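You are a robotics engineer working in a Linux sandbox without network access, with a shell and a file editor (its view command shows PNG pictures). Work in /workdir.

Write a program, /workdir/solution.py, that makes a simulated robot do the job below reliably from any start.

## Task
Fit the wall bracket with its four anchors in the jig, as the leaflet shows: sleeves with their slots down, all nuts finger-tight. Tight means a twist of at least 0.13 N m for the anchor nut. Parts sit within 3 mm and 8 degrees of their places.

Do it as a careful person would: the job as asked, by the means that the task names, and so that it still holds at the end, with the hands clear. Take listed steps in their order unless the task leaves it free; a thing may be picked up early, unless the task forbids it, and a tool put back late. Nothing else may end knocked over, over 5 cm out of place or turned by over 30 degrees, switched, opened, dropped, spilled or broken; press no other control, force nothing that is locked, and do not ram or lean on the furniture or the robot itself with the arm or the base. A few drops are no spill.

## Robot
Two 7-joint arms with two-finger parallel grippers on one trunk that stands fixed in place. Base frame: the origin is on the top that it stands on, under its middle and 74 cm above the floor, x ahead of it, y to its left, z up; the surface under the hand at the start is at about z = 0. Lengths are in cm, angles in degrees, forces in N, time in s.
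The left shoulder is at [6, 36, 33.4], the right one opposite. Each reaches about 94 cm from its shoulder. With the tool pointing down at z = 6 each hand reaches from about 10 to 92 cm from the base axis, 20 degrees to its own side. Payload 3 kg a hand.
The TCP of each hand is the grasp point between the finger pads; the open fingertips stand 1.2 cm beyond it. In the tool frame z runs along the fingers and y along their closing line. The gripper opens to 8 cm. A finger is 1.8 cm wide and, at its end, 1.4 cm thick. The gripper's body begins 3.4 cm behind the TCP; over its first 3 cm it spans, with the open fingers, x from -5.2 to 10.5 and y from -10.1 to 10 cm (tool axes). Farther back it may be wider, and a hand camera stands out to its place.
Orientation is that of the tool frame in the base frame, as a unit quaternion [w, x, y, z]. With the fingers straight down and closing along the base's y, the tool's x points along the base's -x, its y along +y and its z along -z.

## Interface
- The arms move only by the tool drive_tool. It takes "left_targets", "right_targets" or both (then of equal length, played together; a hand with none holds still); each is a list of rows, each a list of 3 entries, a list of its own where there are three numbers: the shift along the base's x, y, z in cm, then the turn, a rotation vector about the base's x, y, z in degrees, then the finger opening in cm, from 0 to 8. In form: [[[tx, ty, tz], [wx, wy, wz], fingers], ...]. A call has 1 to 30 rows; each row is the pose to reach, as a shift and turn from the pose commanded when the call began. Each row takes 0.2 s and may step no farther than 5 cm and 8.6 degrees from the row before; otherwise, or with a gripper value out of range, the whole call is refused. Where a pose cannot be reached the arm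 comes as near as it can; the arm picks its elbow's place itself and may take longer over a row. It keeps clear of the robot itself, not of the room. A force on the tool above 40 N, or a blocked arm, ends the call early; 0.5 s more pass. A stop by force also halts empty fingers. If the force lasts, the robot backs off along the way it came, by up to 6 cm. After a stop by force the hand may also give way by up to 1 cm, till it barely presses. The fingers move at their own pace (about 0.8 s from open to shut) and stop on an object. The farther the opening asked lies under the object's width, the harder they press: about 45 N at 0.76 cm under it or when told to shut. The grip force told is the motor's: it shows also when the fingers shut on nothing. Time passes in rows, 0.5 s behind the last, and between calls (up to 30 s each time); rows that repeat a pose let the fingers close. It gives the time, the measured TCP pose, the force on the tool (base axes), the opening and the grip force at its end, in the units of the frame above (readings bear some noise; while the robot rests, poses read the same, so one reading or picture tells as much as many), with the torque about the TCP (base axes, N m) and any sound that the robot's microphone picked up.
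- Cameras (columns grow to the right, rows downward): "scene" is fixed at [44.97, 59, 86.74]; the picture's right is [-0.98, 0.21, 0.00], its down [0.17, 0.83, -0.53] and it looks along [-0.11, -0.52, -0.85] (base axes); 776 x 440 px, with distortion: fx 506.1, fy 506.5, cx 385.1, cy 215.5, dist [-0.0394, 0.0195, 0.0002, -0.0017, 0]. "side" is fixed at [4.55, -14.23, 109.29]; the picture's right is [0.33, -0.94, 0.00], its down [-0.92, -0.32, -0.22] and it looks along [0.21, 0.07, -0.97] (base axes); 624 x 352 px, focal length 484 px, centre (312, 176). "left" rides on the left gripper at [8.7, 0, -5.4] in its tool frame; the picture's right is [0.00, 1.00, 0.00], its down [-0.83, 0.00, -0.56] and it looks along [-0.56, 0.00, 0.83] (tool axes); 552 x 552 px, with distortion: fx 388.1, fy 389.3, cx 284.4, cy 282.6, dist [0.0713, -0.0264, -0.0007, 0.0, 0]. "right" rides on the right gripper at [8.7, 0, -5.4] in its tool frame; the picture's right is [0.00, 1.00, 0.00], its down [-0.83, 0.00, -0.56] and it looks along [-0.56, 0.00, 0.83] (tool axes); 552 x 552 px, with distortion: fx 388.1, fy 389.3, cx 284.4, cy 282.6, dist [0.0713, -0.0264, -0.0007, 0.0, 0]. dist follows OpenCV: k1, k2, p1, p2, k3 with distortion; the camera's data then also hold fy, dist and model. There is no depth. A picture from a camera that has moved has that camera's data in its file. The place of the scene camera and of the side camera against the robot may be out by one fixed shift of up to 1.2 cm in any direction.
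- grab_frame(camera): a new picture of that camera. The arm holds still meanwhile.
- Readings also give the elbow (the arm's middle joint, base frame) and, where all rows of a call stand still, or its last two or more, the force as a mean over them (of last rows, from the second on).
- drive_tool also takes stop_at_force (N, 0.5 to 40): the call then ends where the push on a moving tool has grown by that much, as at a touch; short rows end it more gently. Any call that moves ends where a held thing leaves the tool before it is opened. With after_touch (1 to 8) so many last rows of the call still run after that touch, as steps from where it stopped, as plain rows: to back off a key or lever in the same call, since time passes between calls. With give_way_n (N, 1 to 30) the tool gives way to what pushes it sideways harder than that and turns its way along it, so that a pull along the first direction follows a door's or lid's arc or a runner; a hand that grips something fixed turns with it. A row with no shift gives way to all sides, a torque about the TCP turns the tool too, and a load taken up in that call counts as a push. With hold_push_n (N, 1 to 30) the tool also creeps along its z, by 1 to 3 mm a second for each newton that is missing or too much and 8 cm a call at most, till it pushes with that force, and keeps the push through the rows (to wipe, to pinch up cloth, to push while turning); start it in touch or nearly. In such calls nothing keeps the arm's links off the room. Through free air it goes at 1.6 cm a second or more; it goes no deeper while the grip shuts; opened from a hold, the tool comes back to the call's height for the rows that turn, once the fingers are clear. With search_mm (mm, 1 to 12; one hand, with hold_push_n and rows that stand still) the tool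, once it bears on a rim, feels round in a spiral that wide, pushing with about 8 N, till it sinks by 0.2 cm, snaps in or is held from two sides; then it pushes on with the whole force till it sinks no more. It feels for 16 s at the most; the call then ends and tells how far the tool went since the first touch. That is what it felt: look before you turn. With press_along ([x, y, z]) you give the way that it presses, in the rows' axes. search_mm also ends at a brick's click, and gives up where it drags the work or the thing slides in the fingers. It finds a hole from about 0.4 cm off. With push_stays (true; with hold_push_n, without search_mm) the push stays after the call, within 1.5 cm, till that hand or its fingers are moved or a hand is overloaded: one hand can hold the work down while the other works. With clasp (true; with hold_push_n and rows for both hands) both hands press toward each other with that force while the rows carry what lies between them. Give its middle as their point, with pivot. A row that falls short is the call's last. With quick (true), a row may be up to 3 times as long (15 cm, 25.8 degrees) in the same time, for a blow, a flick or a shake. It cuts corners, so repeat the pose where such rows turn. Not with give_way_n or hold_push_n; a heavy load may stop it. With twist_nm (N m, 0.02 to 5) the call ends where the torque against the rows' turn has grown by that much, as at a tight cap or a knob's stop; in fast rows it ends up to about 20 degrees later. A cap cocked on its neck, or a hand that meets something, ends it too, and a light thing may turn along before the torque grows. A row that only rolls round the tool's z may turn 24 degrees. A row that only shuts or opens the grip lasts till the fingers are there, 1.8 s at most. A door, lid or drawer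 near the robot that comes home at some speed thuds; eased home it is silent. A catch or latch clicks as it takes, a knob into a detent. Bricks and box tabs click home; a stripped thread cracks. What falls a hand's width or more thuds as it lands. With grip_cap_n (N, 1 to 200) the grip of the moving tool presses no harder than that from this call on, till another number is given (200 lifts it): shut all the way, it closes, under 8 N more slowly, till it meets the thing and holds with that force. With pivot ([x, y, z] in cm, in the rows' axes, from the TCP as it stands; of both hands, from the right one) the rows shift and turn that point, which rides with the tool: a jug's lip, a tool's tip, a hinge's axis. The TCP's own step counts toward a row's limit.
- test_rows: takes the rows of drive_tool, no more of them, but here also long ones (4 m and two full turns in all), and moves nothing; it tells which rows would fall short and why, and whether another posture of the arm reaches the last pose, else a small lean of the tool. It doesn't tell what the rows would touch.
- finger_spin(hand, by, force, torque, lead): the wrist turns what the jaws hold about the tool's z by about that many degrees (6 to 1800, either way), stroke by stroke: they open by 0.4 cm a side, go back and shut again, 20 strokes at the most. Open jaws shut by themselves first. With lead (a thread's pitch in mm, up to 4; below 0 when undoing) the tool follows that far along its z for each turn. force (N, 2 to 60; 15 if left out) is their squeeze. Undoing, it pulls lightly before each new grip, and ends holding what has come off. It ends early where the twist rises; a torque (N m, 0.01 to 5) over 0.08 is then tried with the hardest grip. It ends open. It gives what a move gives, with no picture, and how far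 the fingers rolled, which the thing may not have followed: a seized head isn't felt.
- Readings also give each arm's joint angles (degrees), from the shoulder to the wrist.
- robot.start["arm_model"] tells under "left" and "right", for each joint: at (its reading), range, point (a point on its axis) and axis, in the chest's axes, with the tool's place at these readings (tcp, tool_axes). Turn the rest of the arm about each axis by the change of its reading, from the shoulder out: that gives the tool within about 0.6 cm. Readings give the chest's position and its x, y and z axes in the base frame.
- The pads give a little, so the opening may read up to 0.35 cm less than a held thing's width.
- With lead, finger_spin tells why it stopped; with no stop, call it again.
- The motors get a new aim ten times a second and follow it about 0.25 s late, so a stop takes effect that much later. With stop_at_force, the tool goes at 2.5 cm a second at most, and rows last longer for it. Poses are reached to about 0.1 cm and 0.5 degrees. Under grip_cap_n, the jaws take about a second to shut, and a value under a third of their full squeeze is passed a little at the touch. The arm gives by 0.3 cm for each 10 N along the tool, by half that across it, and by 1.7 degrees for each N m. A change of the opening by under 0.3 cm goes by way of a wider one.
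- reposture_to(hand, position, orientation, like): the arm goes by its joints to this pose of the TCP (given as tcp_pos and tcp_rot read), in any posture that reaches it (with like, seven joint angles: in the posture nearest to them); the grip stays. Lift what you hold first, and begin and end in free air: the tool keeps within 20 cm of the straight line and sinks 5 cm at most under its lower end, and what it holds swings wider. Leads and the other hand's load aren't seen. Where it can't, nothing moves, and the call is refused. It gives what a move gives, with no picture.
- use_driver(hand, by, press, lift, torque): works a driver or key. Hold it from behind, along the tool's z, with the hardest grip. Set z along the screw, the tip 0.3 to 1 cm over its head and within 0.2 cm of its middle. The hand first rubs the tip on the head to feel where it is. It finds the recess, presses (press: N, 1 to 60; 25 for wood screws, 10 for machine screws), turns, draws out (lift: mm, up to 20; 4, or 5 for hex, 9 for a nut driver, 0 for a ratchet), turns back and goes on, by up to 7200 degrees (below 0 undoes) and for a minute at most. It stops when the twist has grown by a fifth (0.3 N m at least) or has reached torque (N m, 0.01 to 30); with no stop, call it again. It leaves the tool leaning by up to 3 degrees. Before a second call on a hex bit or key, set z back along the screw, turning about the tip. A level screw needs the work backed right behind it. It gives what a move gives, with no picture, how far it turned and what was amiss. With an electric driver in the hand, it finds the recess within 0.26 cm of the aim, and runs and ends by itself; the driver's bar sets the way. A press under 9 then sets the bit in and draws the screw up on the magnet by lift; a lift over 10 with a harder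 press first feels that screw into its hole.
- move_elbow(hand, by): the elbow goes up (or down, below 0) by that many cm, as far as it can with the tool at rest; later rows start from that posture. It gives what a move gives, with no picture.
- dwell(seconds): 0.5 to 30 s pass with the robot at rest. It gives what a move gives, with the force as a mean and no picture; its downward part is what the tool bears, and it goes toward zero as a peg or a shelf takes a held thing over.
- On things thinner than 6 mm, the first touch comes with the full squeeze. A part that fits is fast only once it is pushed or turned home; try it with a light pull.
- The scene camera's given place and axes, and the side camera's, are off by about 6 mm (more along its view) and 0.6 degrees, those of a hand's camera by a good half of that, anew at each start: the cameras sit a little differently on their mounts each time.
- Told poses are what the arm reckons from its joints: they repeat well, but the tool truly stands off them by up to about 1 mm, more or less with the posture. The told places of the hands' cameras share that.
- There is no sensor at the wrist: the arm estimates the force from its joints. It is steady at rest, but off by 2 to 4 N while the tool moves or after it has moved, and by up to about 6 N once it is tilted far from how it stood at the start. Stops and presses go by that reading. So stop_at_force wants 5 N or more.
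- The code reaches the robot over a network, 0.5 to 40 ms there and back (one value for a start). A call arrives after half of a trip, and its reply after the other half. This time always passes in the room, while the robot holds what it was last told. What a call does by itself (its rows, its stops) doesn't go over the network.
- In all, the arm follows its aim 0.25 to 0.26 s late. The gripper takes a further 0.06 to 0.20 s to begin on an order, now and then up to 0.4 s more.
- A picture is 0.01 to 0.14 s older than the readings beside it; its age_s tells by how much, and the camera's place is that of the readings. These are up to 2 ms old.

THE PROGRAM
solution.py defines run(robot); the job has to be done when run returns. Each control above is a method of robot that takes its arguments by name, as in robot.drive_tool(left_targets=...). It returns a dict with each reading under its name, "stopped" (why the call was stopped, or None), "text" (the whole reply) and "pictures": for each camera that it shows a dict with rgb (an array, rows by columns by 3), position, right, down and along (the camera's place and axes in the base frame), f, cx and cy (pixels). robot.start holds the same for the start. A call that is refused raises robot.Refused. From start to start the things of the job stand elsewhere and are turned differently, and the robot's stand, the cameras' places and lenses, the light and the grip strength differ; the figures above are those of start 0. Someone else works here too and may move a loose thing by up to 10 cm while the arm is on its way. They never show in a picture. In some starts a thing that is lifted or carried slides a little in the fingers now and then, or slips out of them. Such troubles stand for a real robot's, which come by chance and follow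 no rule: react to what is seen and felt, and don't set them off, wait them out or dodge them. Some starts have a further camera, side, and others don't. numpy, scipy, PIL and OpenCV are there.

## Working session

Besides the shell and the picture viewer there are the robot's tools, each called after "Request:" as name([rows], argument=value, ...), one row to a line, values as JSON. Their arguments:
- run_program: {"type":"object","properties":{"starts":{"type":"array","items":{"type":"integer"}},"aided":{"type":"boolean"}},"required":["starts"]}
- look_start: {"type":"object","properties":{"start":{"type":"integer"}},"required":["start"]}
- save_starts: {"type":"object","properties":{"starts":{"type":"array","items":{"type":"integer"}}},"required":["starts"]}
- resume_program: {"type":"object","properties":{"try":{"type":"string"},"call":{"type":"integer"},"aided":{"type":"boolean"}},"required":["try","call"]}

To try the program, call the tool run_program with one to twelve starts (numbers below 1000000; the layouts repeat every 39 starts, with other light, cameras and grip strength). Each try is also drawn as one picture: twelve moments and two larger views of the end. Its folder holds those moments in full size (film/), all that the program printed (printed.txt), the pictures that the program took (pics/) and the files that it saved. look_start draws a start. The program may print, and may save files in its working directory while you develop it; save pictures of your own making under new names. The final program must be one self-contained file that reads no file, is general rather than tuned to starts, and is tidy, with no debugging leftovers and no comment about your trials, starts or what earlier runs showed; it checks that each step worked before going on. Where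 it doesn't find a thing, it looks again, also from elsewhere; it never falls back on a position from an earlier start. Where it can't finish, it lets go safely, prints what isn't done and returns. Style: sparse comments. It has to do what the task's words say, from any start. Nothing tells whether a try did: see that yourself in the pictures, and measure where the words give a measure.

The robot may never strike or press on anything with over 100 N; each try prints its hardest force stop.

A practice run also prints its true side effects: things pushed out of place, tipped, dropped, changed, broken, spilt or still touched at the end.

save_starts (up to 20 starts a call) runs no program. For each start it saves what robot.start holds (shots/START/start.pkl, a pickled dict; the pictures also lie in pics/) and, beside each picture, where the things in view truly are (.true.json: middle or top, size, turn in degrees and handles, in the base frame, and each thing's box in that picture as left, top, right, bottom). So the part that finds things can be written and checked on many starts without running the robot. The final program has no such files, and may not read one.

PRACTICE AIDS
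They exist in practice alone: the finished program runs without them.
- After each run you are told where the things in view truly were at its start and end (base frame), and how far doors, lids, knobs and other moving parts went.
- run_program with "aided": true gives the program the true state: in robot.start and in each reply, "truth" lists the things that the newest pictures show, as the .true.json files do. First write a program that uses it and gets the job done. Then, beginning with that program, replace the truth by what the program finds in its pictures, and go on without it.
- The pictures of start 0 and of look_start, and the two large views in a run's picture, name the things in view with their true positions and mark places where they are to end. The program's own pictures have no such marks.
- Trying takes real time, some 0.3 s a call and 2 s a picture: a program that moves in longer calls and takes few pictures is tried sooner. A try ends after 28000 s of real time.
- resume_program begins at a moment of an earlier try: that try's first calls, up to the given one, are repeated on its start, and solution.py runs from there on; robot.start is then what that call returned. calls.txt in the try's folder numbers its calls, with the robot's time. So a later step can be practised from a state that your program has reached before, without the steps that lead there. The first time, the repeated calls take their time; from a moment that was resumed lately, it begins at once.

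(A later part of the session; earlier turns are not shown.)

```bash
cd /workdir/dev; cat p5.py
```

```text
KINDS = ('bolt', 'sleeve', 'bracket', 'washer', 'nut')
GRIP_AT = {'bolt': 8.3, 'sleeve': 4.9, 'bracket': 3.1, 'washer': 0.125, 'nut': 0.5}
WIDTH = {'bolt': 1.12, 'sleeve': 1.57, 'bracket': 3.22, 'washer': 2.5, 'nut': 1.86}
SYMMETRY = {'bolt': 60, 'sleeve': 20, 'bracket': 180, 'washer': 20, 'nut': 20}
RELEASE = {'bolt': DECK, 'sleeve': 4.0, 'bracket': SEAT['bracket'], 'washer': 9.9, 'nut': TIP - 0.1}
PITCHES = {0: 0.0, 10: 0.7, -10: 0.7, 20: 1.0, -20: 1.2, 30: 1.5, 40: 2.0, 48: 2.5, 56: 3.0, 65: 3.8}
AIMS = ((0, 0), (0, 0), (0.13, 0), (-0.13, 0), (0, 0.12), (0, -0.12))
PAD, NARROW = np.array([0, 0, 0.3]), 0.7
CRUISE, SINK, FAR_SIDE, MOST_FOLDED = 2.3, 3.5, 69.0, 168.0
LEAD, NUT_HOLD, NUT_GAP, PRIED = 0.175, 1.42, 2.7, 1.95
# A nut's corners pry the fingers apart at about 0.009 N m for each newton of the squeeze.
SPIN_GRIP, TIGHTENING_GRIPS = 5, (14, 32)


class Site:
    """What stands where."""

    def __init__(self):
        self.jig, self.leaflet, self.boards = None, None, {}
        self.loose, self.fitted = [], {}
        self.lean = np.zeros((4, 3))

    def corners(self, kind):
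        return [0] if kind == 'bracket' else range(4)

    def vacant(self, kind):
        return [corner for corner in self.corners(kind) if (kind, corner) not in self.fitted]

    def due(self):
        """The kind of part whose turn it is, or None when all are in."""
        return next((kind for kind in KINDS if self.vacant(kind)), None)

    def covers(self, kind, corner):
        """The fitted places that lie over this one."""
        return [(k, c) for k, c in self.fitted if KINDS.index(k) > KINDS.index(kind) and (c == corner or 'bracket' in (k, kind))]

    def fit(self, part, corner):
        seat = self.seat(part.kind, corner)
        self.fitted[part.kind, corner] = Part('nut', at_height(part.pos, seat.pos[2]), rz(part.yaw)) if part.kind == 'nut' else seat

    def seat(self, kind, corner, jig=None, z=None):
        """A part in its place in the jig, on the bolts as they were last seen to stand."""
        jig = self.jig if jig is None else jig
        sockets = placed(CORNERS, jig)
        tips, yaw = sockets + self.lean * (kind != 'bolt'), jig[3] + 30 * (kind == 'bolt')
        if kind == 'bracket':
            arms, middle = sockets - sockets.mean(0), tips.mean(0)
            yaw += np.degrees(np.cross(arms, tips - middle)[:, 2].sum() / (arms ** 2).sum())
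        else:
            middle = tips[corner]
        return Part(kind, at_height(middle, (SEAT[kind] if z is None else z) + jig[2]), rz(yaw))

    def assembly(self, before):
        """The parts that may be in the jig by the time that one of this kind has its turn."""
        return [self.seat(kind, corner) for kind in KINDS[:max(1, KINDS.index(before))] for corner in self.corners(kind)]

    def parts(self):
        return self.loose + list(self.fitted.values())

    def cloud(self, without=None, parts=None):
        """Points on everything that the hand has to keep clear of."""
        parts = self.parts() if parts is None else parts
        points = [placed(JIG_POINTS, self.jig), MAST_POINTS] + [board_points(*board) for board in self.boards.items()]
        points += [] if self.leaflet is None else [leaflet_points(self.leaflet)]
        return np.vstack(points + [solid(part) for part in parts if part is not without])

    def height(self, R, gap, held=None):
        """The height of the TCP at which the hand and its load pass over all the work."""
        return max([TIP] + [part.top[2] for part in self.fitted.values()]) + CRUISE + lowest(R, gap, held)

    def floor(self, part):
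        """The level that the fingertips have to stay above."""
        bottom = solid(part)[:, 2].min()
        if part.kind == 'washer' and RAIL - 0.3 < bottom < RAIL + 0.5:
            return bottom - (RAIL - DECK)
        if part.tilt > 8 and not part.lying:
            return max(bottom, 0)
        return min((0.0, DECK, RAIL, 3.2, SEAT['washer']), key=lambda z: abs(z - bottom))

    def on_jig(self, part):
        return within(solid(part), self.jig, JIG_HALF).any()


class Grip:
    """One way of taking a part: the tool's pose, and the way there from above."""

    def __init__(self, arm, part, p, R, style, q, cost):
        self.arm, self.part, self.p, self.R, self.q, self.cost = arm, part, p, R, q, cost
        self.style, self.width, self.gap = style, style.width, style.width + style.slack
        self.held, self.route = self.gripped(part, p, R), None

    def gripped(self, part, p, R):
        """The part in the tool frame, once the closing fingers have turned it their way."""
        held = part.carried(-p @ R, R.T)
        if part.kind == 'washer' or abs(held.axis[1]) > 0.92:
            return held
        face = held.rot[:, 1] * held.rot[1, 1] if part.kind == 'bracket' else EY - held.axis * held.axis[1]
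        swing = turn(unit(np.cross(face, EY)), np.degrees(np.arctan2(norm(face[::2]), face[1])))
        return held.carried(PAD - swing @ PAD, swing)


# Yaws come with costs of their own. Shift moves the grip along the level, lift upward, back along the fingers, down along the part.
# A pinch has the fingertips on the floor. With a skew, the fingers turn a lying part by that angle as they close.
Style = namedtuple('Style', 'cost pitch yaws width slack shift lift back down skew pinch', defaults=(1.4, 0, 0, 0, 0, 0, False))
LEANS = ((50, 0, 0), (42, 0, 0.7), (-25, 180, 2.0), (-12, 180, 2.5), (0, 180, 3.0), (0, 0, 4.0), (25, 0, 4.0), (25, 180, 4.0),
         (35, 0, 4.5), (38, 180, 5.0), (50, 180, 5.0), (60, 0, 5.5), (60, 180, 6.0))


def lying_styles(part):
    """Grips on a bolt or a sleeve that lies or leans; shallow and skew ones belong at its balance point."""
    width, balance_point = WIDTH[part.kind], 4 if part.kind == 'bolt' else 2
    downs = {down: 1.2 * abs(down - balance_point) for down in (0, 1, 2, 3, 4) + (5, 5.5) * (part.kind == 'bolt')}
    styles = [Style(cost + 0.6 * down, pitch, [(yaw, 0)], width, down=down) for pitch, yaw, cost in LEANS for down in downs]
    styles += [Style(3 + cost + off, pitch, [(yaw, 0)], width, down=down, lift=0.4, back=0.55)
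               for pitch, yaw, cost in LEANS for down, off in downs.items()]
    for skew in (25, -25, 45, -45, 60, -60) if part.tilt > 80 else ():
        slack = 0.7 + (width + 1.8 * abs(np.sin(np.radians(skew)))) / np.cos(np.radians(skew)) - width
        yaws, cost = [(skew, 0), (skew + 180, 0)], 6 + abs(skew) / 10
        styles += [Style(cost + pitch / 25 + 3 * lift + downs[down], pitch, yaws, width, slack, down=down, lift=lift, skew=skew)
                   for pitch in (0, 22, 38, 52) for down in list(downs)[::2] for lift in (0, 0.35)]
    if part.kind == 'sleeve':
        styles += [Style(6 + pitch / 25 + lift, pitch, [(90, 0), (270, 0)], LENGTH['sleeve'], lift=lift)
                   for pitch in (0, 20, 35, 48, 60) for lift in (0, 0.4)]
    return styles


def grip_styles(part, floor):
    width, both = WIDTH[part.kind], [(0, 0), (180, 0)]
    across = [(90, 0), (270, 0)]
    if part.kind == 'washer' and part.tilt > 20:
        styles = [Style(1 + cost, pitch, both, width, lift=lift) for pitch, cost in PITCHES.items() for lift in (0, 0.3)]
    elif part.lying and part.kind == 'nut':
        styles = [Style(cost + abs(shift), pitch, both, 2.1, shift=shift)
                  for pitch, cost in ((45, 0), (30, 0.5), (0, 1.5)) for shift in (0, -0.6, 0.6)]
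        styles += [Style(5 + lift, 0, across, LENGTH['nut'], lift=lift) for lift in (0, DECK)]
    elif part.lying:
        styles = lying_styles(part)
    elif part.kind == 'nut':
        yaws = [(a, (0.3, 0.9, 0.6, 0, 0.6, 0.9)[a // 10 % 6]) for a in range(0, 360, 10)]
        styles = [Style(cost + 3 * abs(shift), pitch, yaws, width, shift=shift)
                  for pitch, cost in PITCHES.items() if pitch < 50 for shift in (0, -0.55, 0.55)]
        styles += [Style(4 + 3 * abs(shift), pitch, yaws, width, shift=shift, lift=0.3)
                   for pitch in (0, 20, 40, 44) for shift in (0, -0.55, 0.55, -0.85)]
    elif part.kind == 'washer':
        yaws = [(a, 0) for a in range(0, 360, 8)]
        styles = [Style(1.2 + abs(pitch) / 5, pitch, yaws, width, lift=part.pos[2] - floor, pinch=True) for pitch in (0, 8, -8)]
        styles += [Style(4 + pitch / 10, pitch, yaws, width, shift=0.6, lift=part.pos[2] - floor, pinch=True) for pitch in (18, 30, 45)]
        styles += [Style(cost, pitch, yaws, width) for pitch, cost in PITCHES.items() if pitch < 50 and part.pos[2] > floor + 0.5]
    else:
        yaws = both if part.kind == 'bracket' else [(a, 0) for a in range(0, 360, 12)]
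        styles = [Style(cost, pitch, yaws, width) for pitch, cost in PITCHES.items() if abs(pitch) != 10 or part.kind == 'bracket']
        styles += [style._replace(cost=style.cost + 0.9, back=0.65) for style in styles if style.pitch >= 30 and part.kind != 'bracket']
    return styles + [style._replace(cost=style.cost + 1.2, slack=NARROW) for style in styles if not style.skew]


def is_exact(part, style):
    """Whether a grip holds a part well enough to fit it without taking it anew."""
    if part.kind == 'nut':
        return not (style.pitch or style.lift or part.tilt > 4)
    if part.kind in RODS and part.lying:
        return not (style.skew or style.lift or style.width > 5) and abs((tool(part.yaw + style.yaws[0][0], style.pitch).T @ part.axis)[0]) < 0.8
    return True


def grip_point(part, R, style, floor):
    """Where the TCP is to be."""
    inside = np.array([0, 0, 0.85]) if part.kind in RINGS and part.tilt <= 20 else PAD + style.back * UP
    p = (part.middle if style.width > 5 else part.pos + part.axis * (GRIP_AT[part.kind] - style.down)) - R @ inside
    short = floor + style.lift + 0.15 + 0.9 * abs(R[2, 0]) + 1.2 * abs(R[2, 2]) - p[2]
    corner = np.clip(R[2, 0], -0.6, 0.6) * (short > 0 and part.kind == 'nut')
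    return p + max(short, 0) * UP + unit(at_height(R[:, 0], 0)) * (style.shift + 0.7 * corner)


def at_rest(part):
    """How a part comes to rest that is let go of just over the table."""
    if abs(part.axis[2]) > 0.55:
        return Part(part.kind, at_height(part.middle, 0), rz(heading(part.rot[:, 0])))
    return part.carried(-solid(part)[:, 2].min() * UP, np.eye(3))


def samples(route, step=1.5):
    return np.vstack([route[:1]] + [np.linspace(a, b, int(norm(b - a) / step) + 2)[1:] for a, b in zip(route, route[1:])])


def foremost(p, R, gap):
    return (p[:, :1] + R[:, 0] @ hand_corners(gap).T).max(1)


def has_room(cloud, part):
    """Whether a part can lie in its place without running into the cloud."""
    points = solid(part)
    cloud = cloud[(cloud[:, 2] > points[:, 2].min() + 0.3) & (cloud[:, 2] < points[:, 2].max() + 2.5)]
    return not len(cloud) or cKDTree(cloud[:, :2]).query(points[:, :2])[0].min() > 0.3


def load_is_clear(cloud, held, p, R):
    """Whether a held part passes over the cloud at all these poses."""
    points = (solid(held)[::3] @ R.transpose(0, 2, 1) + p[:, None]).reshape(-1, 3)
    cloud = cloud[cloud[:, 2] > points[:, 2].min() - 0.2]
    return not len(cloud) or cKDTree(cloud * [1, 1, 0.7]).query(points * [1, 1, 0.7])[0].min() > 0.6


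class Planner:
    """Chooses arms, grips and ways."""

    def __init__(self, site, arms):
        self.site, self.arms = site, arms
        self.failed, self.barred, self.shunned = [], [], []

    def rate(self, arm, p, R, gap, cloud, seed=None):
        q, cost = arm.rate(p, R, gap, cloud, seed)
        cost[foremost(p, R, gap) > FAR_SIDE] = np.inf
        for grips, near, alike in ((self.failed, 0.4, 2.5), (self.barred, 1.2, np.inf)):
            for grip in (grip for grip in grips if grip.arm is arm):
                cost += np.where(norm(p - grip.p) < 2, np.where(norm(rotvec(R @ grip.R.T)) < 14, alike, near), 0)
        return q, cost

    def grips(self, part, cloud, style):
        """The grips of one style that the hand has room for and an arm can reach."""
        start = part.yaw if part.kind in ('bracket', 'nut') else heading(part.axis) * (part.tilt > 20)
        R = np.array([tool(start + yaw, style.pitch) for yaw, _ in style.yaws])
        p = np.array([grip_point(part, rotation, style, self.site.floor(part)) for rotation in R])
        roomy = np.nonzero(hand_room(cloud, p, R, style.width, 0.1) > 0)[0]
        for arm in self.arms if len(roomy) else ():
            for k, q, cost in zip(roomy, *self.rate(arm, p[roomy], R[roomy], style.width + style.slack, cloud)):
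                cost += style.cost + style.yaws[k][1] + 0.4 * arm.parked + np.abs(q - arm.joints()).max() / 400
                grip = Grip(arm, part, p[k], R[k], style, q, cost)
                if np.isfinite(cost) and (not style.skew or has_room(cloud, grip.held.carried(p[k], R[k]))):
                    yield grip

    def way_up(self, grip, cloud):
        """Finds the grip's way between the part and the travelling height."""
        arm, part, p, R = grip.arm, grip.part, grip.p, grip.R
        lift = p + UP * (0.6 if part.lying or part.pos[2] < 0.6 else {'bolt': 2.6, 'sleeve': 1.9}.get(part.kind, 0.6))
        top, outward = self.site.height(R, grip.gap, grip.held), unit(at_height(p - arm.base, 0))
        crowd = np.vstack([cloud, solid(part)])
        for way in (UP, -R[:, 2], unit(UP + outward), unit(UP + 2.2 * outward)):
            bend = lift + way * min(12, (top - lift[2]) / way[2])
            route = np.array([p, lift, bend, at_height(bend, top)])
            path = samples(route)
            turns = np.tile(R, (len(path), 1, 1))
            q, cost = self.rate(arm, path, turns, grip.gap, crowd, grip.q)
            aloft = path[:, 2] > lift[2] + 0.01
            if np.isfinite(cost).all() and (way[2] > 0.999 or load_is_clear(cloud, grip.held, path[aloft], turns[aloft])):
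                grip.route, grip.q = route, q[-1]
                return True
        return False

    def best_grip(self, parts, usable=lambda grip: True, scenery=None, limit=np.inf, exact=False):
        """The cheapest grip on any of the parts that has a way up and is usable."""
        styles = [(style, part) for part in parts for style in grip_styles(part, self.site.floor(part))
                  if style.cost < limit and (not exact or is_exact(part, style))]
        styles.sort(key=lambda pair: pair[0].cost)
        clouds, waiting = {part: self.site.cloud(part, scenery) for part in parts}, []
        for (style, part), bound in zip(styles, [style.cost for style, _ in styles[1:]] + [limit]):
            waiting = sorted(waiting + list(self.grips(part, clouds[part], style)), key=lambda grip: grip.cost)
            while waiting and waiting[0].cost < min(bound + 0.4 * (bound > style.cost), limit):
                grip = waiting.pop(0)
                if self.way_up(grip, clouds[grip.part]) and usable(grip):
                    return grip
        return None

    def deliveries(self, arm, held, p, R, cloud, extra):
        """Those poses at which a held part can be let go of, the best first, with the posture at the travelling height."""
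        gap = max(WIDTH[held.kind], abs(held.axis[1]) * LENGTH[held.kind]) + 0.8
        q, cost = self.rate(arm, p, R, gap, cloud)
        cost = cost + extra + np.abs(q - arm.joints()).max(1) / 300
        if held.kind == 'nut' and p[0, 2] > TIP:
            cost += arm.roll_left(q, 1) / 50 + np.where(q[:, 3] > MOST_FOLDED, np.inf, 0)
        for k in np.argsort(cost)[:min(np.isfinite(cost).sum(), 8)]:
            path = samples(np.array([p[k], at_height(p[k], self.site.height(R[k], gap, held))]), 2.5)
            turns = np.tile(R[k], (len(path), 1, 1))
            postures, costs = self.rate(arm, path, turns, gap, cloud, q[k])
            if np.isfinite(costs).all() and (held.kind != 'bracket' or p[k, 2] > TIP or load_is_clear(cloud, held, path, turns)):
                yield p[k], R[k], postures[-1]

    def insertion(self, arm, held, corner, without=None):
        """How a held part is brought into its place, or None."""
        seat = self.site.seat(held.kind, corner, arm.jig, RELEASE[held.kind])
        options = list(itertools.product((0, 1.5, 3.0) if held.kind == 'sleeve' else (0,), range(0, 360, SYMMETRY[held.kind])))
        R, higher = np.array([rz(a) @ seat.rot @ held.rot.T for _, a in options]), np.array(options)[:, 0]
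        p = seat.pos - R @ held.pos + np.outer(higher, UP)
        return next(self.deliveries(arm, held, p, R, self.site.cloud(without), higher / 2), None)

    def nut_grip(self, nut):
        """The arm, posture and pose in which to take a nut on its bolt, with room to turn it."""
        R = np.array([tool(nut.yaw + 30 + a) for a in range(0, 360, 60)])
        p, options = np.tile(nut.pos + NUT_HOLD * UP, (6, 1)), []
        cloud = self.site.cloud(parts=self.site.loose + [part for part in self.site.fitted.values() if part.kind != 'washer'])
        for arm in self.arms:
            q, cost = self.rate(arm, p, R, NUT_GAP, cloud)
            cost += 2 * arm.parked + 5 * (arm.roll_left(q, -1) < 120) + 5 * (q[:, 3] > MOST_FOLDED) + np.abs(q - arm.joints()).max(1) / 200
            options += [(cost[k], arm, q[k], p[k], R[k]) for k in np.nonzero(np.isfinite(cost))[0]]
        if not options:
            raise Trouble('no hand can get at a nut on its bolt')
        return min(options, key=lambda option: option[0])[1:]

    def serving(self, kind):
        """The arms that reach the next place for a kind of part with their fingers down."""
        seat = self.site.seat(kind, self.site.vacant(kind)[0])
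        p, R = np.tile(at_height(seat.pos, TIP + 1), (4, 1)), np.array([tool(yaw) for yaw in range(0, 360, 90)])
        postures = (arm.kin.solve(p, R, arm.seeds(p, R), 24) for arm in self.arms)
        return [arm for arm, (q, solved) in zip(self.arms, postures) if (solved & (q[:, 3] < MOST_FOLDED)).any()] or self.arms

    def free_spots(self, arm, kind, near, without=None):
        """Open places on the table within the arm's easy reach, the best ones first."""
        site, size = self.site, 8.5 if kind == 'bracket' else 1.5
        spots = lattice((20, 2), (50, 2), (0, 1)) + at_height(site.jig, 0)
        cloud = site.cloud(without)
        low, tall = (cKDTree(cloud[cloud[:, 2] > z, :2]).query(spots[:, :2])[0] for z in (0.05, 4.0))
        assembly = norm(np.maximum(np.abs((spots - at_height(site.jig, 0)) @ rz(site.jig[3]))[:, :2] - PLATE_HALF, 0))
        own, other = (norm(spots[:, :2] - one.base[:2]) for one in (arm, arm.other))
        cost = (norm(spots - near) / 40 + np.clip(size + 3.5 - low, 0, 9) + np.clip(8 - tall, 0, 9) / 2
                + np.clip(10 - assembly, 0, 9) / 2 + np.clip(30 - own, 0, 99) / 2 + np.clip(own - 62, 0, 99) / 4
                + np.clip(24 - other, 0, 99) / 2 + np.clip(20 - spots[:, 0], 0, 99) / 4)
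        if arm not in self.serving(kind):
            cost += np.clip(30 - other, 0, 99) / 2 + np.clip(other - 62, 0, 99) / 4
        cost[(low < size + 1.2) | (assembly < 6)] = np.inf
        for place in self.shunned:
            cost[norm(spots - place) < 13 + size] = np.inf
        chosen = []
        for k in np.argsort(cost)[:min(np.isfinite(cost).sum(), 200)]:
            if all(norm(spots[k] - spot) > 5 for spot in chosen):
                chosen.append(spots[k])
        return chosen[:6]

    def deposit(self, arm, held, near, without=None):
        """Where and how to set a held part down, as upright as the hand can turn it, so that it is easy to take again."""
        site, ring = self.site, held.kind in RINGS
        natural = wrap(np.degrees(np.arctan2(held.axis[0], -held.axis[2])), 180 if ring else 360)
        options = [(natural, 0)] + [(pitch, 2 + abs(pitch - natural) / 15) for pitch in (-25, -12, 0, 25, 45) if ring]
        if abs(held.axis[1]) > 0.7:
            options = [(0, 0)]
        elif abs(natural) > 30 and not ring:
            options += [(wrap(natural + 90, 180), 3)]
        R = np.array([tool(yaw, pitch) for pitch, _ in options for yaw in range(0, 360, 30)])
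        drop = np.maximum(lowest(R, WIDTH[held.kind] + 0.8) + 0.08, -(R[:, 2] @ solid(held).T).min(1))
        later = site.assembly(held.kind) + [part for part in site.loose if part is not without and KINDS.index(part.kind) > KINDS.index(held.kind)]
        fallback, serving = None, self.serving(held.kind)
        for spot in self.free_spots(arm, held.kind, near, without):
            p = np.c_[spot[:2] - (R @ held.middle)[:, :2], drop]
            for found in self.deliveries(arm, held, p, R, site.cloud(without), np.repeat([cost for _, cost in options], 12)):
                part, fallback = at_rest(held.carried(*found[:2])), fallback or found
                if self.best_grip([part], lambda grip: grip.arm in serving, later, 1.4 + 1.2 * (part.kind == 'washer')):
                    return found
                if not part.lying:
                    break
        return fallback

    def line(self, arm, start, goal, cloud, sag=np.inf):
        """The tool's poses on the joints' straight way, lifted by sag at most to pass over the work; None where it isn't clear."""
        q = np.linspace(start, goal, int(np.abs(goal - start).max()) + 2)
        p, R = arm.kin.forward(q)[:2]
        lift = np.maximum(self.site.height(R, arm.opening, arm.held) - p[:, 2], 0)
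        p[:, 2] += lift
        steps = np.maximum(norm(np.diff(p, axis=0)) / 3.8, norm(rotvec(R[1:] @ R[:-1].transpose(0, 2, 1))) / 7.0)
        k = np.unique(np.searchsorted(np.cumsum(steps), np.arange(1, steps.sum() - 0.3, 0.95)))
        q, p, R = q[k], p[k], R[k]
        if not len(k) or (lift.max() <= sag and min(arm.body_room(p, R).min() + 0.3, arm.link_room(q, cloud).min() + 1) > 0
                          and hand_room(cloud, p, R, arm.opening).min() > 0 and foremost(p, R, arm.opening).max() < FAR_SIDE + 1
                          and (arm.held is None or load_is_clear(cloud, arm.held, p, R))):
            return list(zip(p, R))
        return None

    def flight(self, arm, goal):
        """Tool poses that lead high over the work to a posture, or None."""
        cloud, start = self.site.cloud(), arm.nominal()
        for via in ([], [arm.hub(start)], [arm.hub(goal)], [arm.hub(start), arm.hub(goal)], [arm.hub(start, 0), arm.hub(goal, 0)]):
            stops = [start, *via, goal]
            legs = [self.line(arm, a, b, cloud) for a, b in zip(stops, stops[1:])]
            if all(leg is not None for leg in legs):
                return sum(legs, [])
        return None

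    def aloft(self, arm, q, cloud):
        """A posture and its pose over that of q, high enough for a move by the joints, or None."""
        p, R = arm.kin.forward(q)[:2]
        p[:, 2] = np.maximum(p[:, 2], self.site.height(R, arm.opening, arm.held) + SINK)
        for out in (0, 5, -5):
            place = p + out * unit(at_height(p[0] - arm.base, 0))
            posture, solved = arm.kin.solve(place, R, q, 24)
            if solved[0] and arm.body_room(place, R)[0] > 0 and hand_room(cloud, place, R, arm.opening)[0] > 0:
                return posture[0], place[0], R[0]
        return None

    def swing(self, arm, goal):
        """The two ends of a clear move by the joints, or None."""
        cloud = self.site.cloud()
        ends = [self.aloft(arm, q, cloud) for q in (arm.joints(), goal)]
        return ends if all(ends) and self.line(arm, ends[0][0], ends[1][0], cloud, 0) is not None else None
```

```bash
cd /workdir/dev; sed -n 1,330p p6.py
```

```text
def recognise(tracers, part):
    """A loose part, fitted anew near the place where it was seen before."""
    angles = {'nut': (0, -15, 15, 30), 'bracket': (0, -3, 3)}.get(part.kind, (0,)) if part.tilt < 8 else (0, -4, 4)
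    guess = seek(tracers, spun(part, angles), 1.0, close=True)[0]
    seen = refine(tracers, guess, *((0.1, 2.0) if part.tilt > 8 else (0.03, 0.3)))
    seen.score = min(seen.score, seek(tracers[-1:], [seen], 0.1)[0].score + 0.15)
    return seen


def in_fingers(view, held, wide=False):
    """A held part's pose in the tool frame, fitted anew; a wide search allows for a part that has swung far."""
    tracers, model = [Tracer(view)] + [Tracer(view, golden=True)] * (held.kind == 'bolt'), EDGES[held.kind]
    pivot = held.pos + held.axis * GRIP_AT[held.kind]

    def moved(x):
        swing = turn([x[3], x[4], 0], 1)
        return Part(held.kind, pivot + x[:3] + swing @ (held.pos - pivot), swing @ held.rot @ rz(x[5]))

    def place(x, _):
        part = moved(x).carried(view.tcp, view.rot)
        return part.rot, part.pos

    def rating(x, shifts=np.zeros((1, 3))):
        features = (head_edges, tip_edges) if held.kind == 'bolt' else (model,)
        return np.mean([support(tracers, feature, place, x, shifts @ view.rot.T) for feature in features], 0)

    rod, tried = held.kind in RODS, []
    offsets = lattice((0.3 + 0.4 * rod * abs(held.axis[0]), 0.06), (0.06 * (not wide), 0.06), (1.0, 0.08))
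    slant, pitches = np.degrees(np.arctan2(held.axis[0], held.axis[2])), np.arange(-60, 61, 2) if wide else np.arange(-15, 16, 1.5)
    for pitch, spin in itertools.product(pitches, range(-30, 30, 10) if held.kind == 'bolt' else (0,)):
        shifts = offsets @ turn(EY, rod * (slant + pitch)).T
        doubt = (0.05 * norm(offsets * [3, 3, 1]) + 0.004 * abs(pitch)) / (4 if wide else 1)
        scores = rating([0, 0, 0, 0, pitch, spin], shifts) - doubt
        tried.append((scores.max(), [*shifts[scores.argmax()], 0, pitch, spin]))
    start, spin = np.array(max(tried)[1]), {'bolt': 15, 'bracket': 0.5, 'nut': 2}.get(held.kind, 0.01)
    x = fit(tracers, model, place, start * wide, [0.1, 0.04, 0.3, 0.5, 3, spin], (3, 2.5, 2), start)
    part = moved(x)
    part.score = rating(x)[0]
    note('  in fingers', held.kind, x, round(part.score, 2), 'grid', np.array(max(tried)[1]), round(max(tried)[0], 2))
    return part


def shows_brass(tracers, sleeve):
    """Whether the bare bolt shows where the sleeve's flank should be."""
    tones = []
    for tracer in tracers:
        flank = 0.8 * around(24, heading(tracer.view.pos - sleeve.pos) - 15)[:3, None] + np.outer(np.linspace(1.5, 5.3, 12), UP)
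        pixels = tracer.view.project(flank + sleeve.pos)
        tones += list(tints(tracer.sample(tracer.smooth, pixels))[0][tracer.sample(tracer.free, pixels, cv2.INTER_NEAREST) > 0])
    return len(tones) < 12 or np.median(tones) > 0.04


def tip_at(tracers, stud, reach=0.5):
    """The bolt whose threaded end shows near that of the given one."""
    return refine(tracers, seek(tracers, [stud], reach, tip_edges, close=True)[0], 0.02, 0.1, tip_edges)


def perched(tracers, seat):
    """The washer that fits best as one that leans from the plate on the end of this seat's bolt, or lies on that end."""
    tracers = tracers + [Tracer(tracer.view, golden=True) for tracer in tracers]
    guesses = [Part.centred('washer', seat.pos + R @ [0.4, 0, 1.03], R @ turn(EY, 47)) for R in map(rz, range(0, 360, 12))]
    guesses.append(Part('washer', at_height(seat.pos, TIP)))
    return max((refine(tracers, guess, 0.05, 4) for guess in seek(tracers, guesses, 0.48)[:4]), key=lambda part: part.score)


class Job:
    """The work, step by step."""

    def __init__(self, robot):
        readings = dict(robot.start)
        self.arms = left, right = [Arm(robot, hand, readings) for hand in HANDS]
        left.other, right.other = right, left
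        self.site = Site()
        self.planner = Planner(self.site, self.arms)
        self.arm, self.way_out, self.surveys, self.tightened = left, [], 0, {}
        self.setbacks = (Trouble, robot.Refused, ValueError, cv2.error)

    # Getting about

    def swing(self, goal):
        """Goes over the goal by the joints, which keeps the elbow up; tells whether it did."""
        ends = self.planner.swing(self.arm, goal)
        if ends and norm(ends[0][1] - self.arm.pose()[0]) > 1.2:
            self.arm.move(ends[0][1])
        return bool(ends) and self.arm.reposture(*ends[1])

    def swing_near(self, q):
        return self.swing(q) or self.swing(q + (self.arm.hub(q) - q) / 4)

    def cross(self, q, p, R):
        arm = self.arm
        change = np.abs(q - arm.joints())
        if (change[:6].max() > 25 or change[6] > 70) and not self.swing_near(q) and change[:6].max() > 40 and self.swing(arm.hub(q)):
            self.swing_near(q)
        if not arm.is_at(p, R):
            poses = self.planner.flight(arm, q)
            if poses is None:
                raise Unreached('there was no clear way')
            arm.follow(poses + [(p, R)], rest=1)

    def draw_back(self):
        """Takes the hand a little toward the middle of its own reach, and raises the elbow."""
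        arm = self.arm
        p, R = arm.pose()
        shift = 6 * unit(at_height(arm.base + 35 * EX - p, 0))
        if hand_room(self.site.cloud(), (p + shift)[None], R[None], arm.opening)[0] > 0:
            arm.drive([(shift * k / 2, np.zeros(3)) for k in (1, 2)])
        arm.raise_elbow()

    def travel(self, q, p, R):
        """Goes high over the work to the pose p, R, which has the posture q."""
        self.way_out = []
        try:
            self.cross(q, p, R)
        except Unreached:
            self.draw_back()
            self.cross(q, p, R)

    def fly_to(self, p, R):
        """Travels to a pose in free air, if the arm can take it."""
        q, cost = self.planner.rate(self.arm, p[None], R[None], self.arm.opening, self.site.cloud())
        if np.isfinite(cost[0]):
            self.travel(q[0], p, R)
        return np.isfinite(cost[0])

    def withdraw(self):
        """Back up to the travelling height, the way the hand came, or else edging away from the robot."""
        arm = self.arm
        p, R = arm.pose()
        way = [point for point in self.way_out if point[2] > p[2] + 0.05] or [p]
        top = self.site.height(R, arm.opening, arm.held)
        way += [at_height(way[-1], top)] if way[-1][2] < top - 0.1 else []
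        for _ in range(4):
            try:
                arm.follow([(point, R) for point in way], step=3.0, rest=1)
                break
            except Unreached:
                p = arm.pose()[0]
                nearest = min((arm.base, arm.other.base, TRUNK), key=lambda base: norm((p - base)[:2]))
                away = unit(at_height(p - nearest if norm((p - arm.base)[:2]) < 70 else p - nearest + 3 * (arm.base - p), 0))
                way = [at_height(p + 3 * away, top)]
        self.way_out = []

    def go_to_rest(self):
        arm, q = self.arm, self.arm.rest()
        p, R = (value[0] for value in arm.kin.forward(q)[:2])
        if self.surveys:
            self.travel(q, p, R)
        elif not arm.is_at(p, R) and not arm.reposture(q):
            raise Trouble('an arm could not go to its rest')

    def fold_to(self, q):
        arm = self.arm
        if not (arm.reposture(q) or arm.reposture((arm.rest() + PARKED) / 2) and arm.reposture(q)):
            raise Trouble('an arm found no way to or from its parking place')

    def park(self):
        if not self.arm.parked:
            self.go_to_rest()
            self.fold_to(PARKED)
            self.arm.parked = True

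    def use(self, arm):
        """Brings this arm out, and the other one out of its way."""
        if arm is not self.arm:
            self.park()
            self.arm = arm
        if arm.parked:
            self.fold_to(arm.rest())
            arm.parked = False

    # Looking

    def view_from(self, p, R):
        q, solved = self.arm.kin.solve(p[None], R[None], self.arm.seeds(p[None], R[None]), 30)
        return [self.arm.look()] if solved[0] and self.arm.reposture(q[0], p, R) else []

    def view_down(self, camera, pitch=34.3):
        return self.view_from(camera - tool(0, pitch) @ CAMERA_AT, tool(0, pitch))

    def prepare(self):
        """Finds the jig, and measures each hand camera's mount by it."""
        for self.arm in self.arms:
            self.arm.move(at_height(self.arm.pose()[0], 38))
        self.use(self.arms[0])
        for camera in ((38, 4, 48), (30, -8, 46), (30, 20, 46), (44, -16, 48), (44, 26, 48)):
            found = [find_jig(view) for view in self.view_down(np.array(camera, float))]
            if found and found[0][1] > 0.4:
                break
        else:
            raise Trouble('the jig was not found')
        for arm in self.arms:
            self.use(arm)
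            self.measure_mount(found[0][0] if arm is self.arms[0] else self.arms[0].jig)
        self.site.jig = np.mean([arm.jig for arm in self.arms], 0)

    def measure_mount(self, jig):
        arm, views = self.arm, []
        bearing = heading(jig[:3] - arm.kin.base)
        for offset in (0, 25):
            for yaw, pitch, z, back in ((-90, 0, 19, 0), (-20, 0, 19, 0), (50, 0, 19, 0), (110, 0, 19, 0), (170, 0, 19, 0),
                                        (90, 30, 24, 6), (0, 35, 18, 6), (0, -15, 18, -12)):
                yaw = bearing + arm.side * (yaw - offset)
                views += self.view_from(at_height(jig, z) + back * rz(yaw) @ EX, tool(yaw, pitch))
            arm.jig, score = calibrate(views, jig) if len(views) > 4 else (jig, 0)
            note('mount', arm.hand, arm.jig, arm.mount.offset, score, len(views))
            if score > 0.55:
                return
        raise Trouble('the jig was not seen clearly')

    def survey(self, known=()):
        """Looks the whole table over for the parts besides the known ones, from other places each time."""
        site, views = self.site, []
        shift = np.array([(0, 0), (-3, 6), (3, -6), (-5, -3)][self.surveys % 4])
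        for arm in (self.arm, self.arm.other):
            self.use(arm)
            self.go_to_rest()
            ys = [y for y in site.jig[1] + shift[1] + np.arange(-48, 49, 16) if (y > 0) == (arm.side > 0)][::arm.side]
            taken = []
            for x, pitch, row in ((41, 27, ys[::-1]), (24, 34.3, ys)):
                for y in row:
                    taken += self.view_down(np.array([x + shift[0], y, 40.0]), pitch)
            if taken and not self.surveys:
                balance(taken)
            views += taken
        self.surveys += 1
        bases = [(arm.base, 8.0) for arm in self.arms] + [(TRUNK, 6.0)]
        found = Survey(views, [-4, site.jig[1] - 63], [66, site.jig[1] + 63], site.jig, bases)
        wanted = {kind: len(site.vacant(kind)) - sum(part.kind == kind for part in known) for kind in KINDS}
        found.find_parts([*site.fitted.values(), *known], wanted)
        site.boards.update(found.boards)
        site.leaflet = site.leaflet if found.leaflet is None else found.leaflet
        site.loose = found.parts[len(site.fitted):]
        for part in [part for part in site.loose if part.kind in RODS and part.tilt > 6]:
            found.relocate(part, self.views_around(part.middle))
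            note('  relocated', part, found.parts[-1])
            site.loose = found.parts[len(site.fitted):]
        note('survey', site.leaflet, site.boards, *site.loose)

    def seated(self, tracers, kind, corner, allowance=0.0):
        """The part as it shows in its place in the jig, or None."""
        seat = self.site.seat(kind, corner, self.arm.jig)
        tracers = [tracer for tracer in tracers if tracer.shows(seat.top)]
        if not tracers or (kind == 'sleeve' and shows_brass(tracers, seat)):
            return None
        guesses = spun(seat, range(0, 60, 10) if kind == 'nut' else (-2, 0, 2) if kind == 'bracket' else (0,))
        guesses += [guess.carried(rise * UP, np.eye(3)) for guess in guesses for rise in (0.5, 1.0) if kind == 'nut']
        model = washer_outline if kind == 'washer' else None
        guess = max(seek(tracers, guesses, 0.25, model), key=lambda guess: guess.score - 0.2 * guess.pos[2])
        part = refine(tracers, guess, 0.1, 0.5, model)
        note('  seated?', kind, corner, part.middle - seat.middle, round(part.score, 2), round(part.tilt, 1), round(wrap(part.yaw - seat.yaw, 60), 1))
        off = norm((part.middle - seat.middle) * [1, 1, kind != 'nut'])
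        return part if part.score > LEAST_SEATED[kind] - allowance and off < 0.4 + 4 * allowance else None

    def watch_tips(self, tracers):
        """Notes how the bolts stand."""
        for corner in range(4):
            socket = placed(CORNERS, self.arm.jig)[corner] + UP * (DECK + self.arm.jig[2])
            watching = [tracer for tracer in tracers if tracer.shows(socket + UP * LENGTH['bolt'])]
            if ('bolt', corner) in self.site.fitted and watching:
                stud = tip_at(watching, Part('bolt', socket + self.site.lean[corner]))
                note('  tip', corner, stud.top - socket, round(stud.score, 2))
                if stud.score > 0.45:
                    self.site.lean[corner] = at_height(stud.top - socket, 0)

    def views_of(self, point, yaws=(0, 80, -80)):
        """Tracers of ever more views of a point with the empty hand."""
        for yaw in heading(point[:3] - self.arm.kin.base) + np.array(yaws):
            if self.fly_to(at_height(point, 21) + 5 * rz(yaw) @ EX, tool(yaw, 12)):
                yield Tracer(self.arm.look())

    def views_around(self, point):
        """Tracers of up to three close views, by the arm that is out or else by the other."""
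        tracers = []
        for arm in (self.arm, self.arm.other):
            if len(tracers) < 2 and norm((point - arm.base)[:2]) < 78:
                self.use(arm)
                with suppress(Unreached):
                    tracers.extend(itertools.islice(self.views_of(point, (0, 80, -80, 140, -140, 40, -40)), 3 - len(tracers)))
        return tracers

    def confirm(self, kind, corner):
        """The part as it shows in its place, from where the hand is or else from more sides."""
        tracers = []
        for tracer in itertools.chain([Tracer(self.arm.look())], self.views_of(self.site.jig)):
            tracers.append(tracer)
            self.watch_tips(tracers)
            part = self.seated(tracers, kind, corner)
            if part:
                self.site.fit(part, corner)
                return
        raise Trouble(f'a {kind} is not in its place')

    def inspect(self):
        """Finds out anew what is in the jig, as far as it shows; gives the washers that hang on a bolt's end."""
        site, tracers = self.site, list(self.views_of(self.site.jig))
        if not tracers:
            raise Trouble('the jig cannot be looked at')
        self.watch_tips(tracers)
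        for kind in KINDS[KINDS.index(site.due() or 'nut')::-1]:
            for corner in (corner for corner in site.corners(kind) if not site.covers(kind, corner)):
                part = self.seated(tracers, kind, corner, 0.05 if site.fitted.pop((kind, corner), None) else 0)
                if part:
                    site.fit(part, corner)
                elif kind == 'nut':
                    self.tightened.pop(corner, None)
        hanging = [perched(tracers, site.seat('washer', corner, self.arm.jig)) for corner in site.vacant('washer') if site.due() == 'washer']
        note('  hanging?', *hanging)
        return [part for part in hanging if part.score > 0.36]

    # Handling

    def approach(self, grip):
        """Brings the open fingers round the part; gives the part as seen, or None if it has to be planned for anew."""
        arm, part, R = grip.arm, grip.part, grip.R
        self.use(arm)
        arm.opening = grip.gap
        self.travel(grip.q, grip.route[-1], R)
        if not arm.can_follow([(point, R) for point in grip.route[-2::-1]]):
            raise Unreached(f'a {part.kind} is out of reach')
        if abs(arm.read('finger_gap') - grip.gap) > 0.2:
            arm.fingers(grip.gap)
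        tracers, route = [], grip.route
        for near in (False, True):
            if near:
                self.way_out = route[1:]
                arm.follow([(point, R) for point in route[-2:1:-1] if point[2] > above[2]] + [(above, R)], rest=1)
            tracers.append(Tracer(arm.look()))
```

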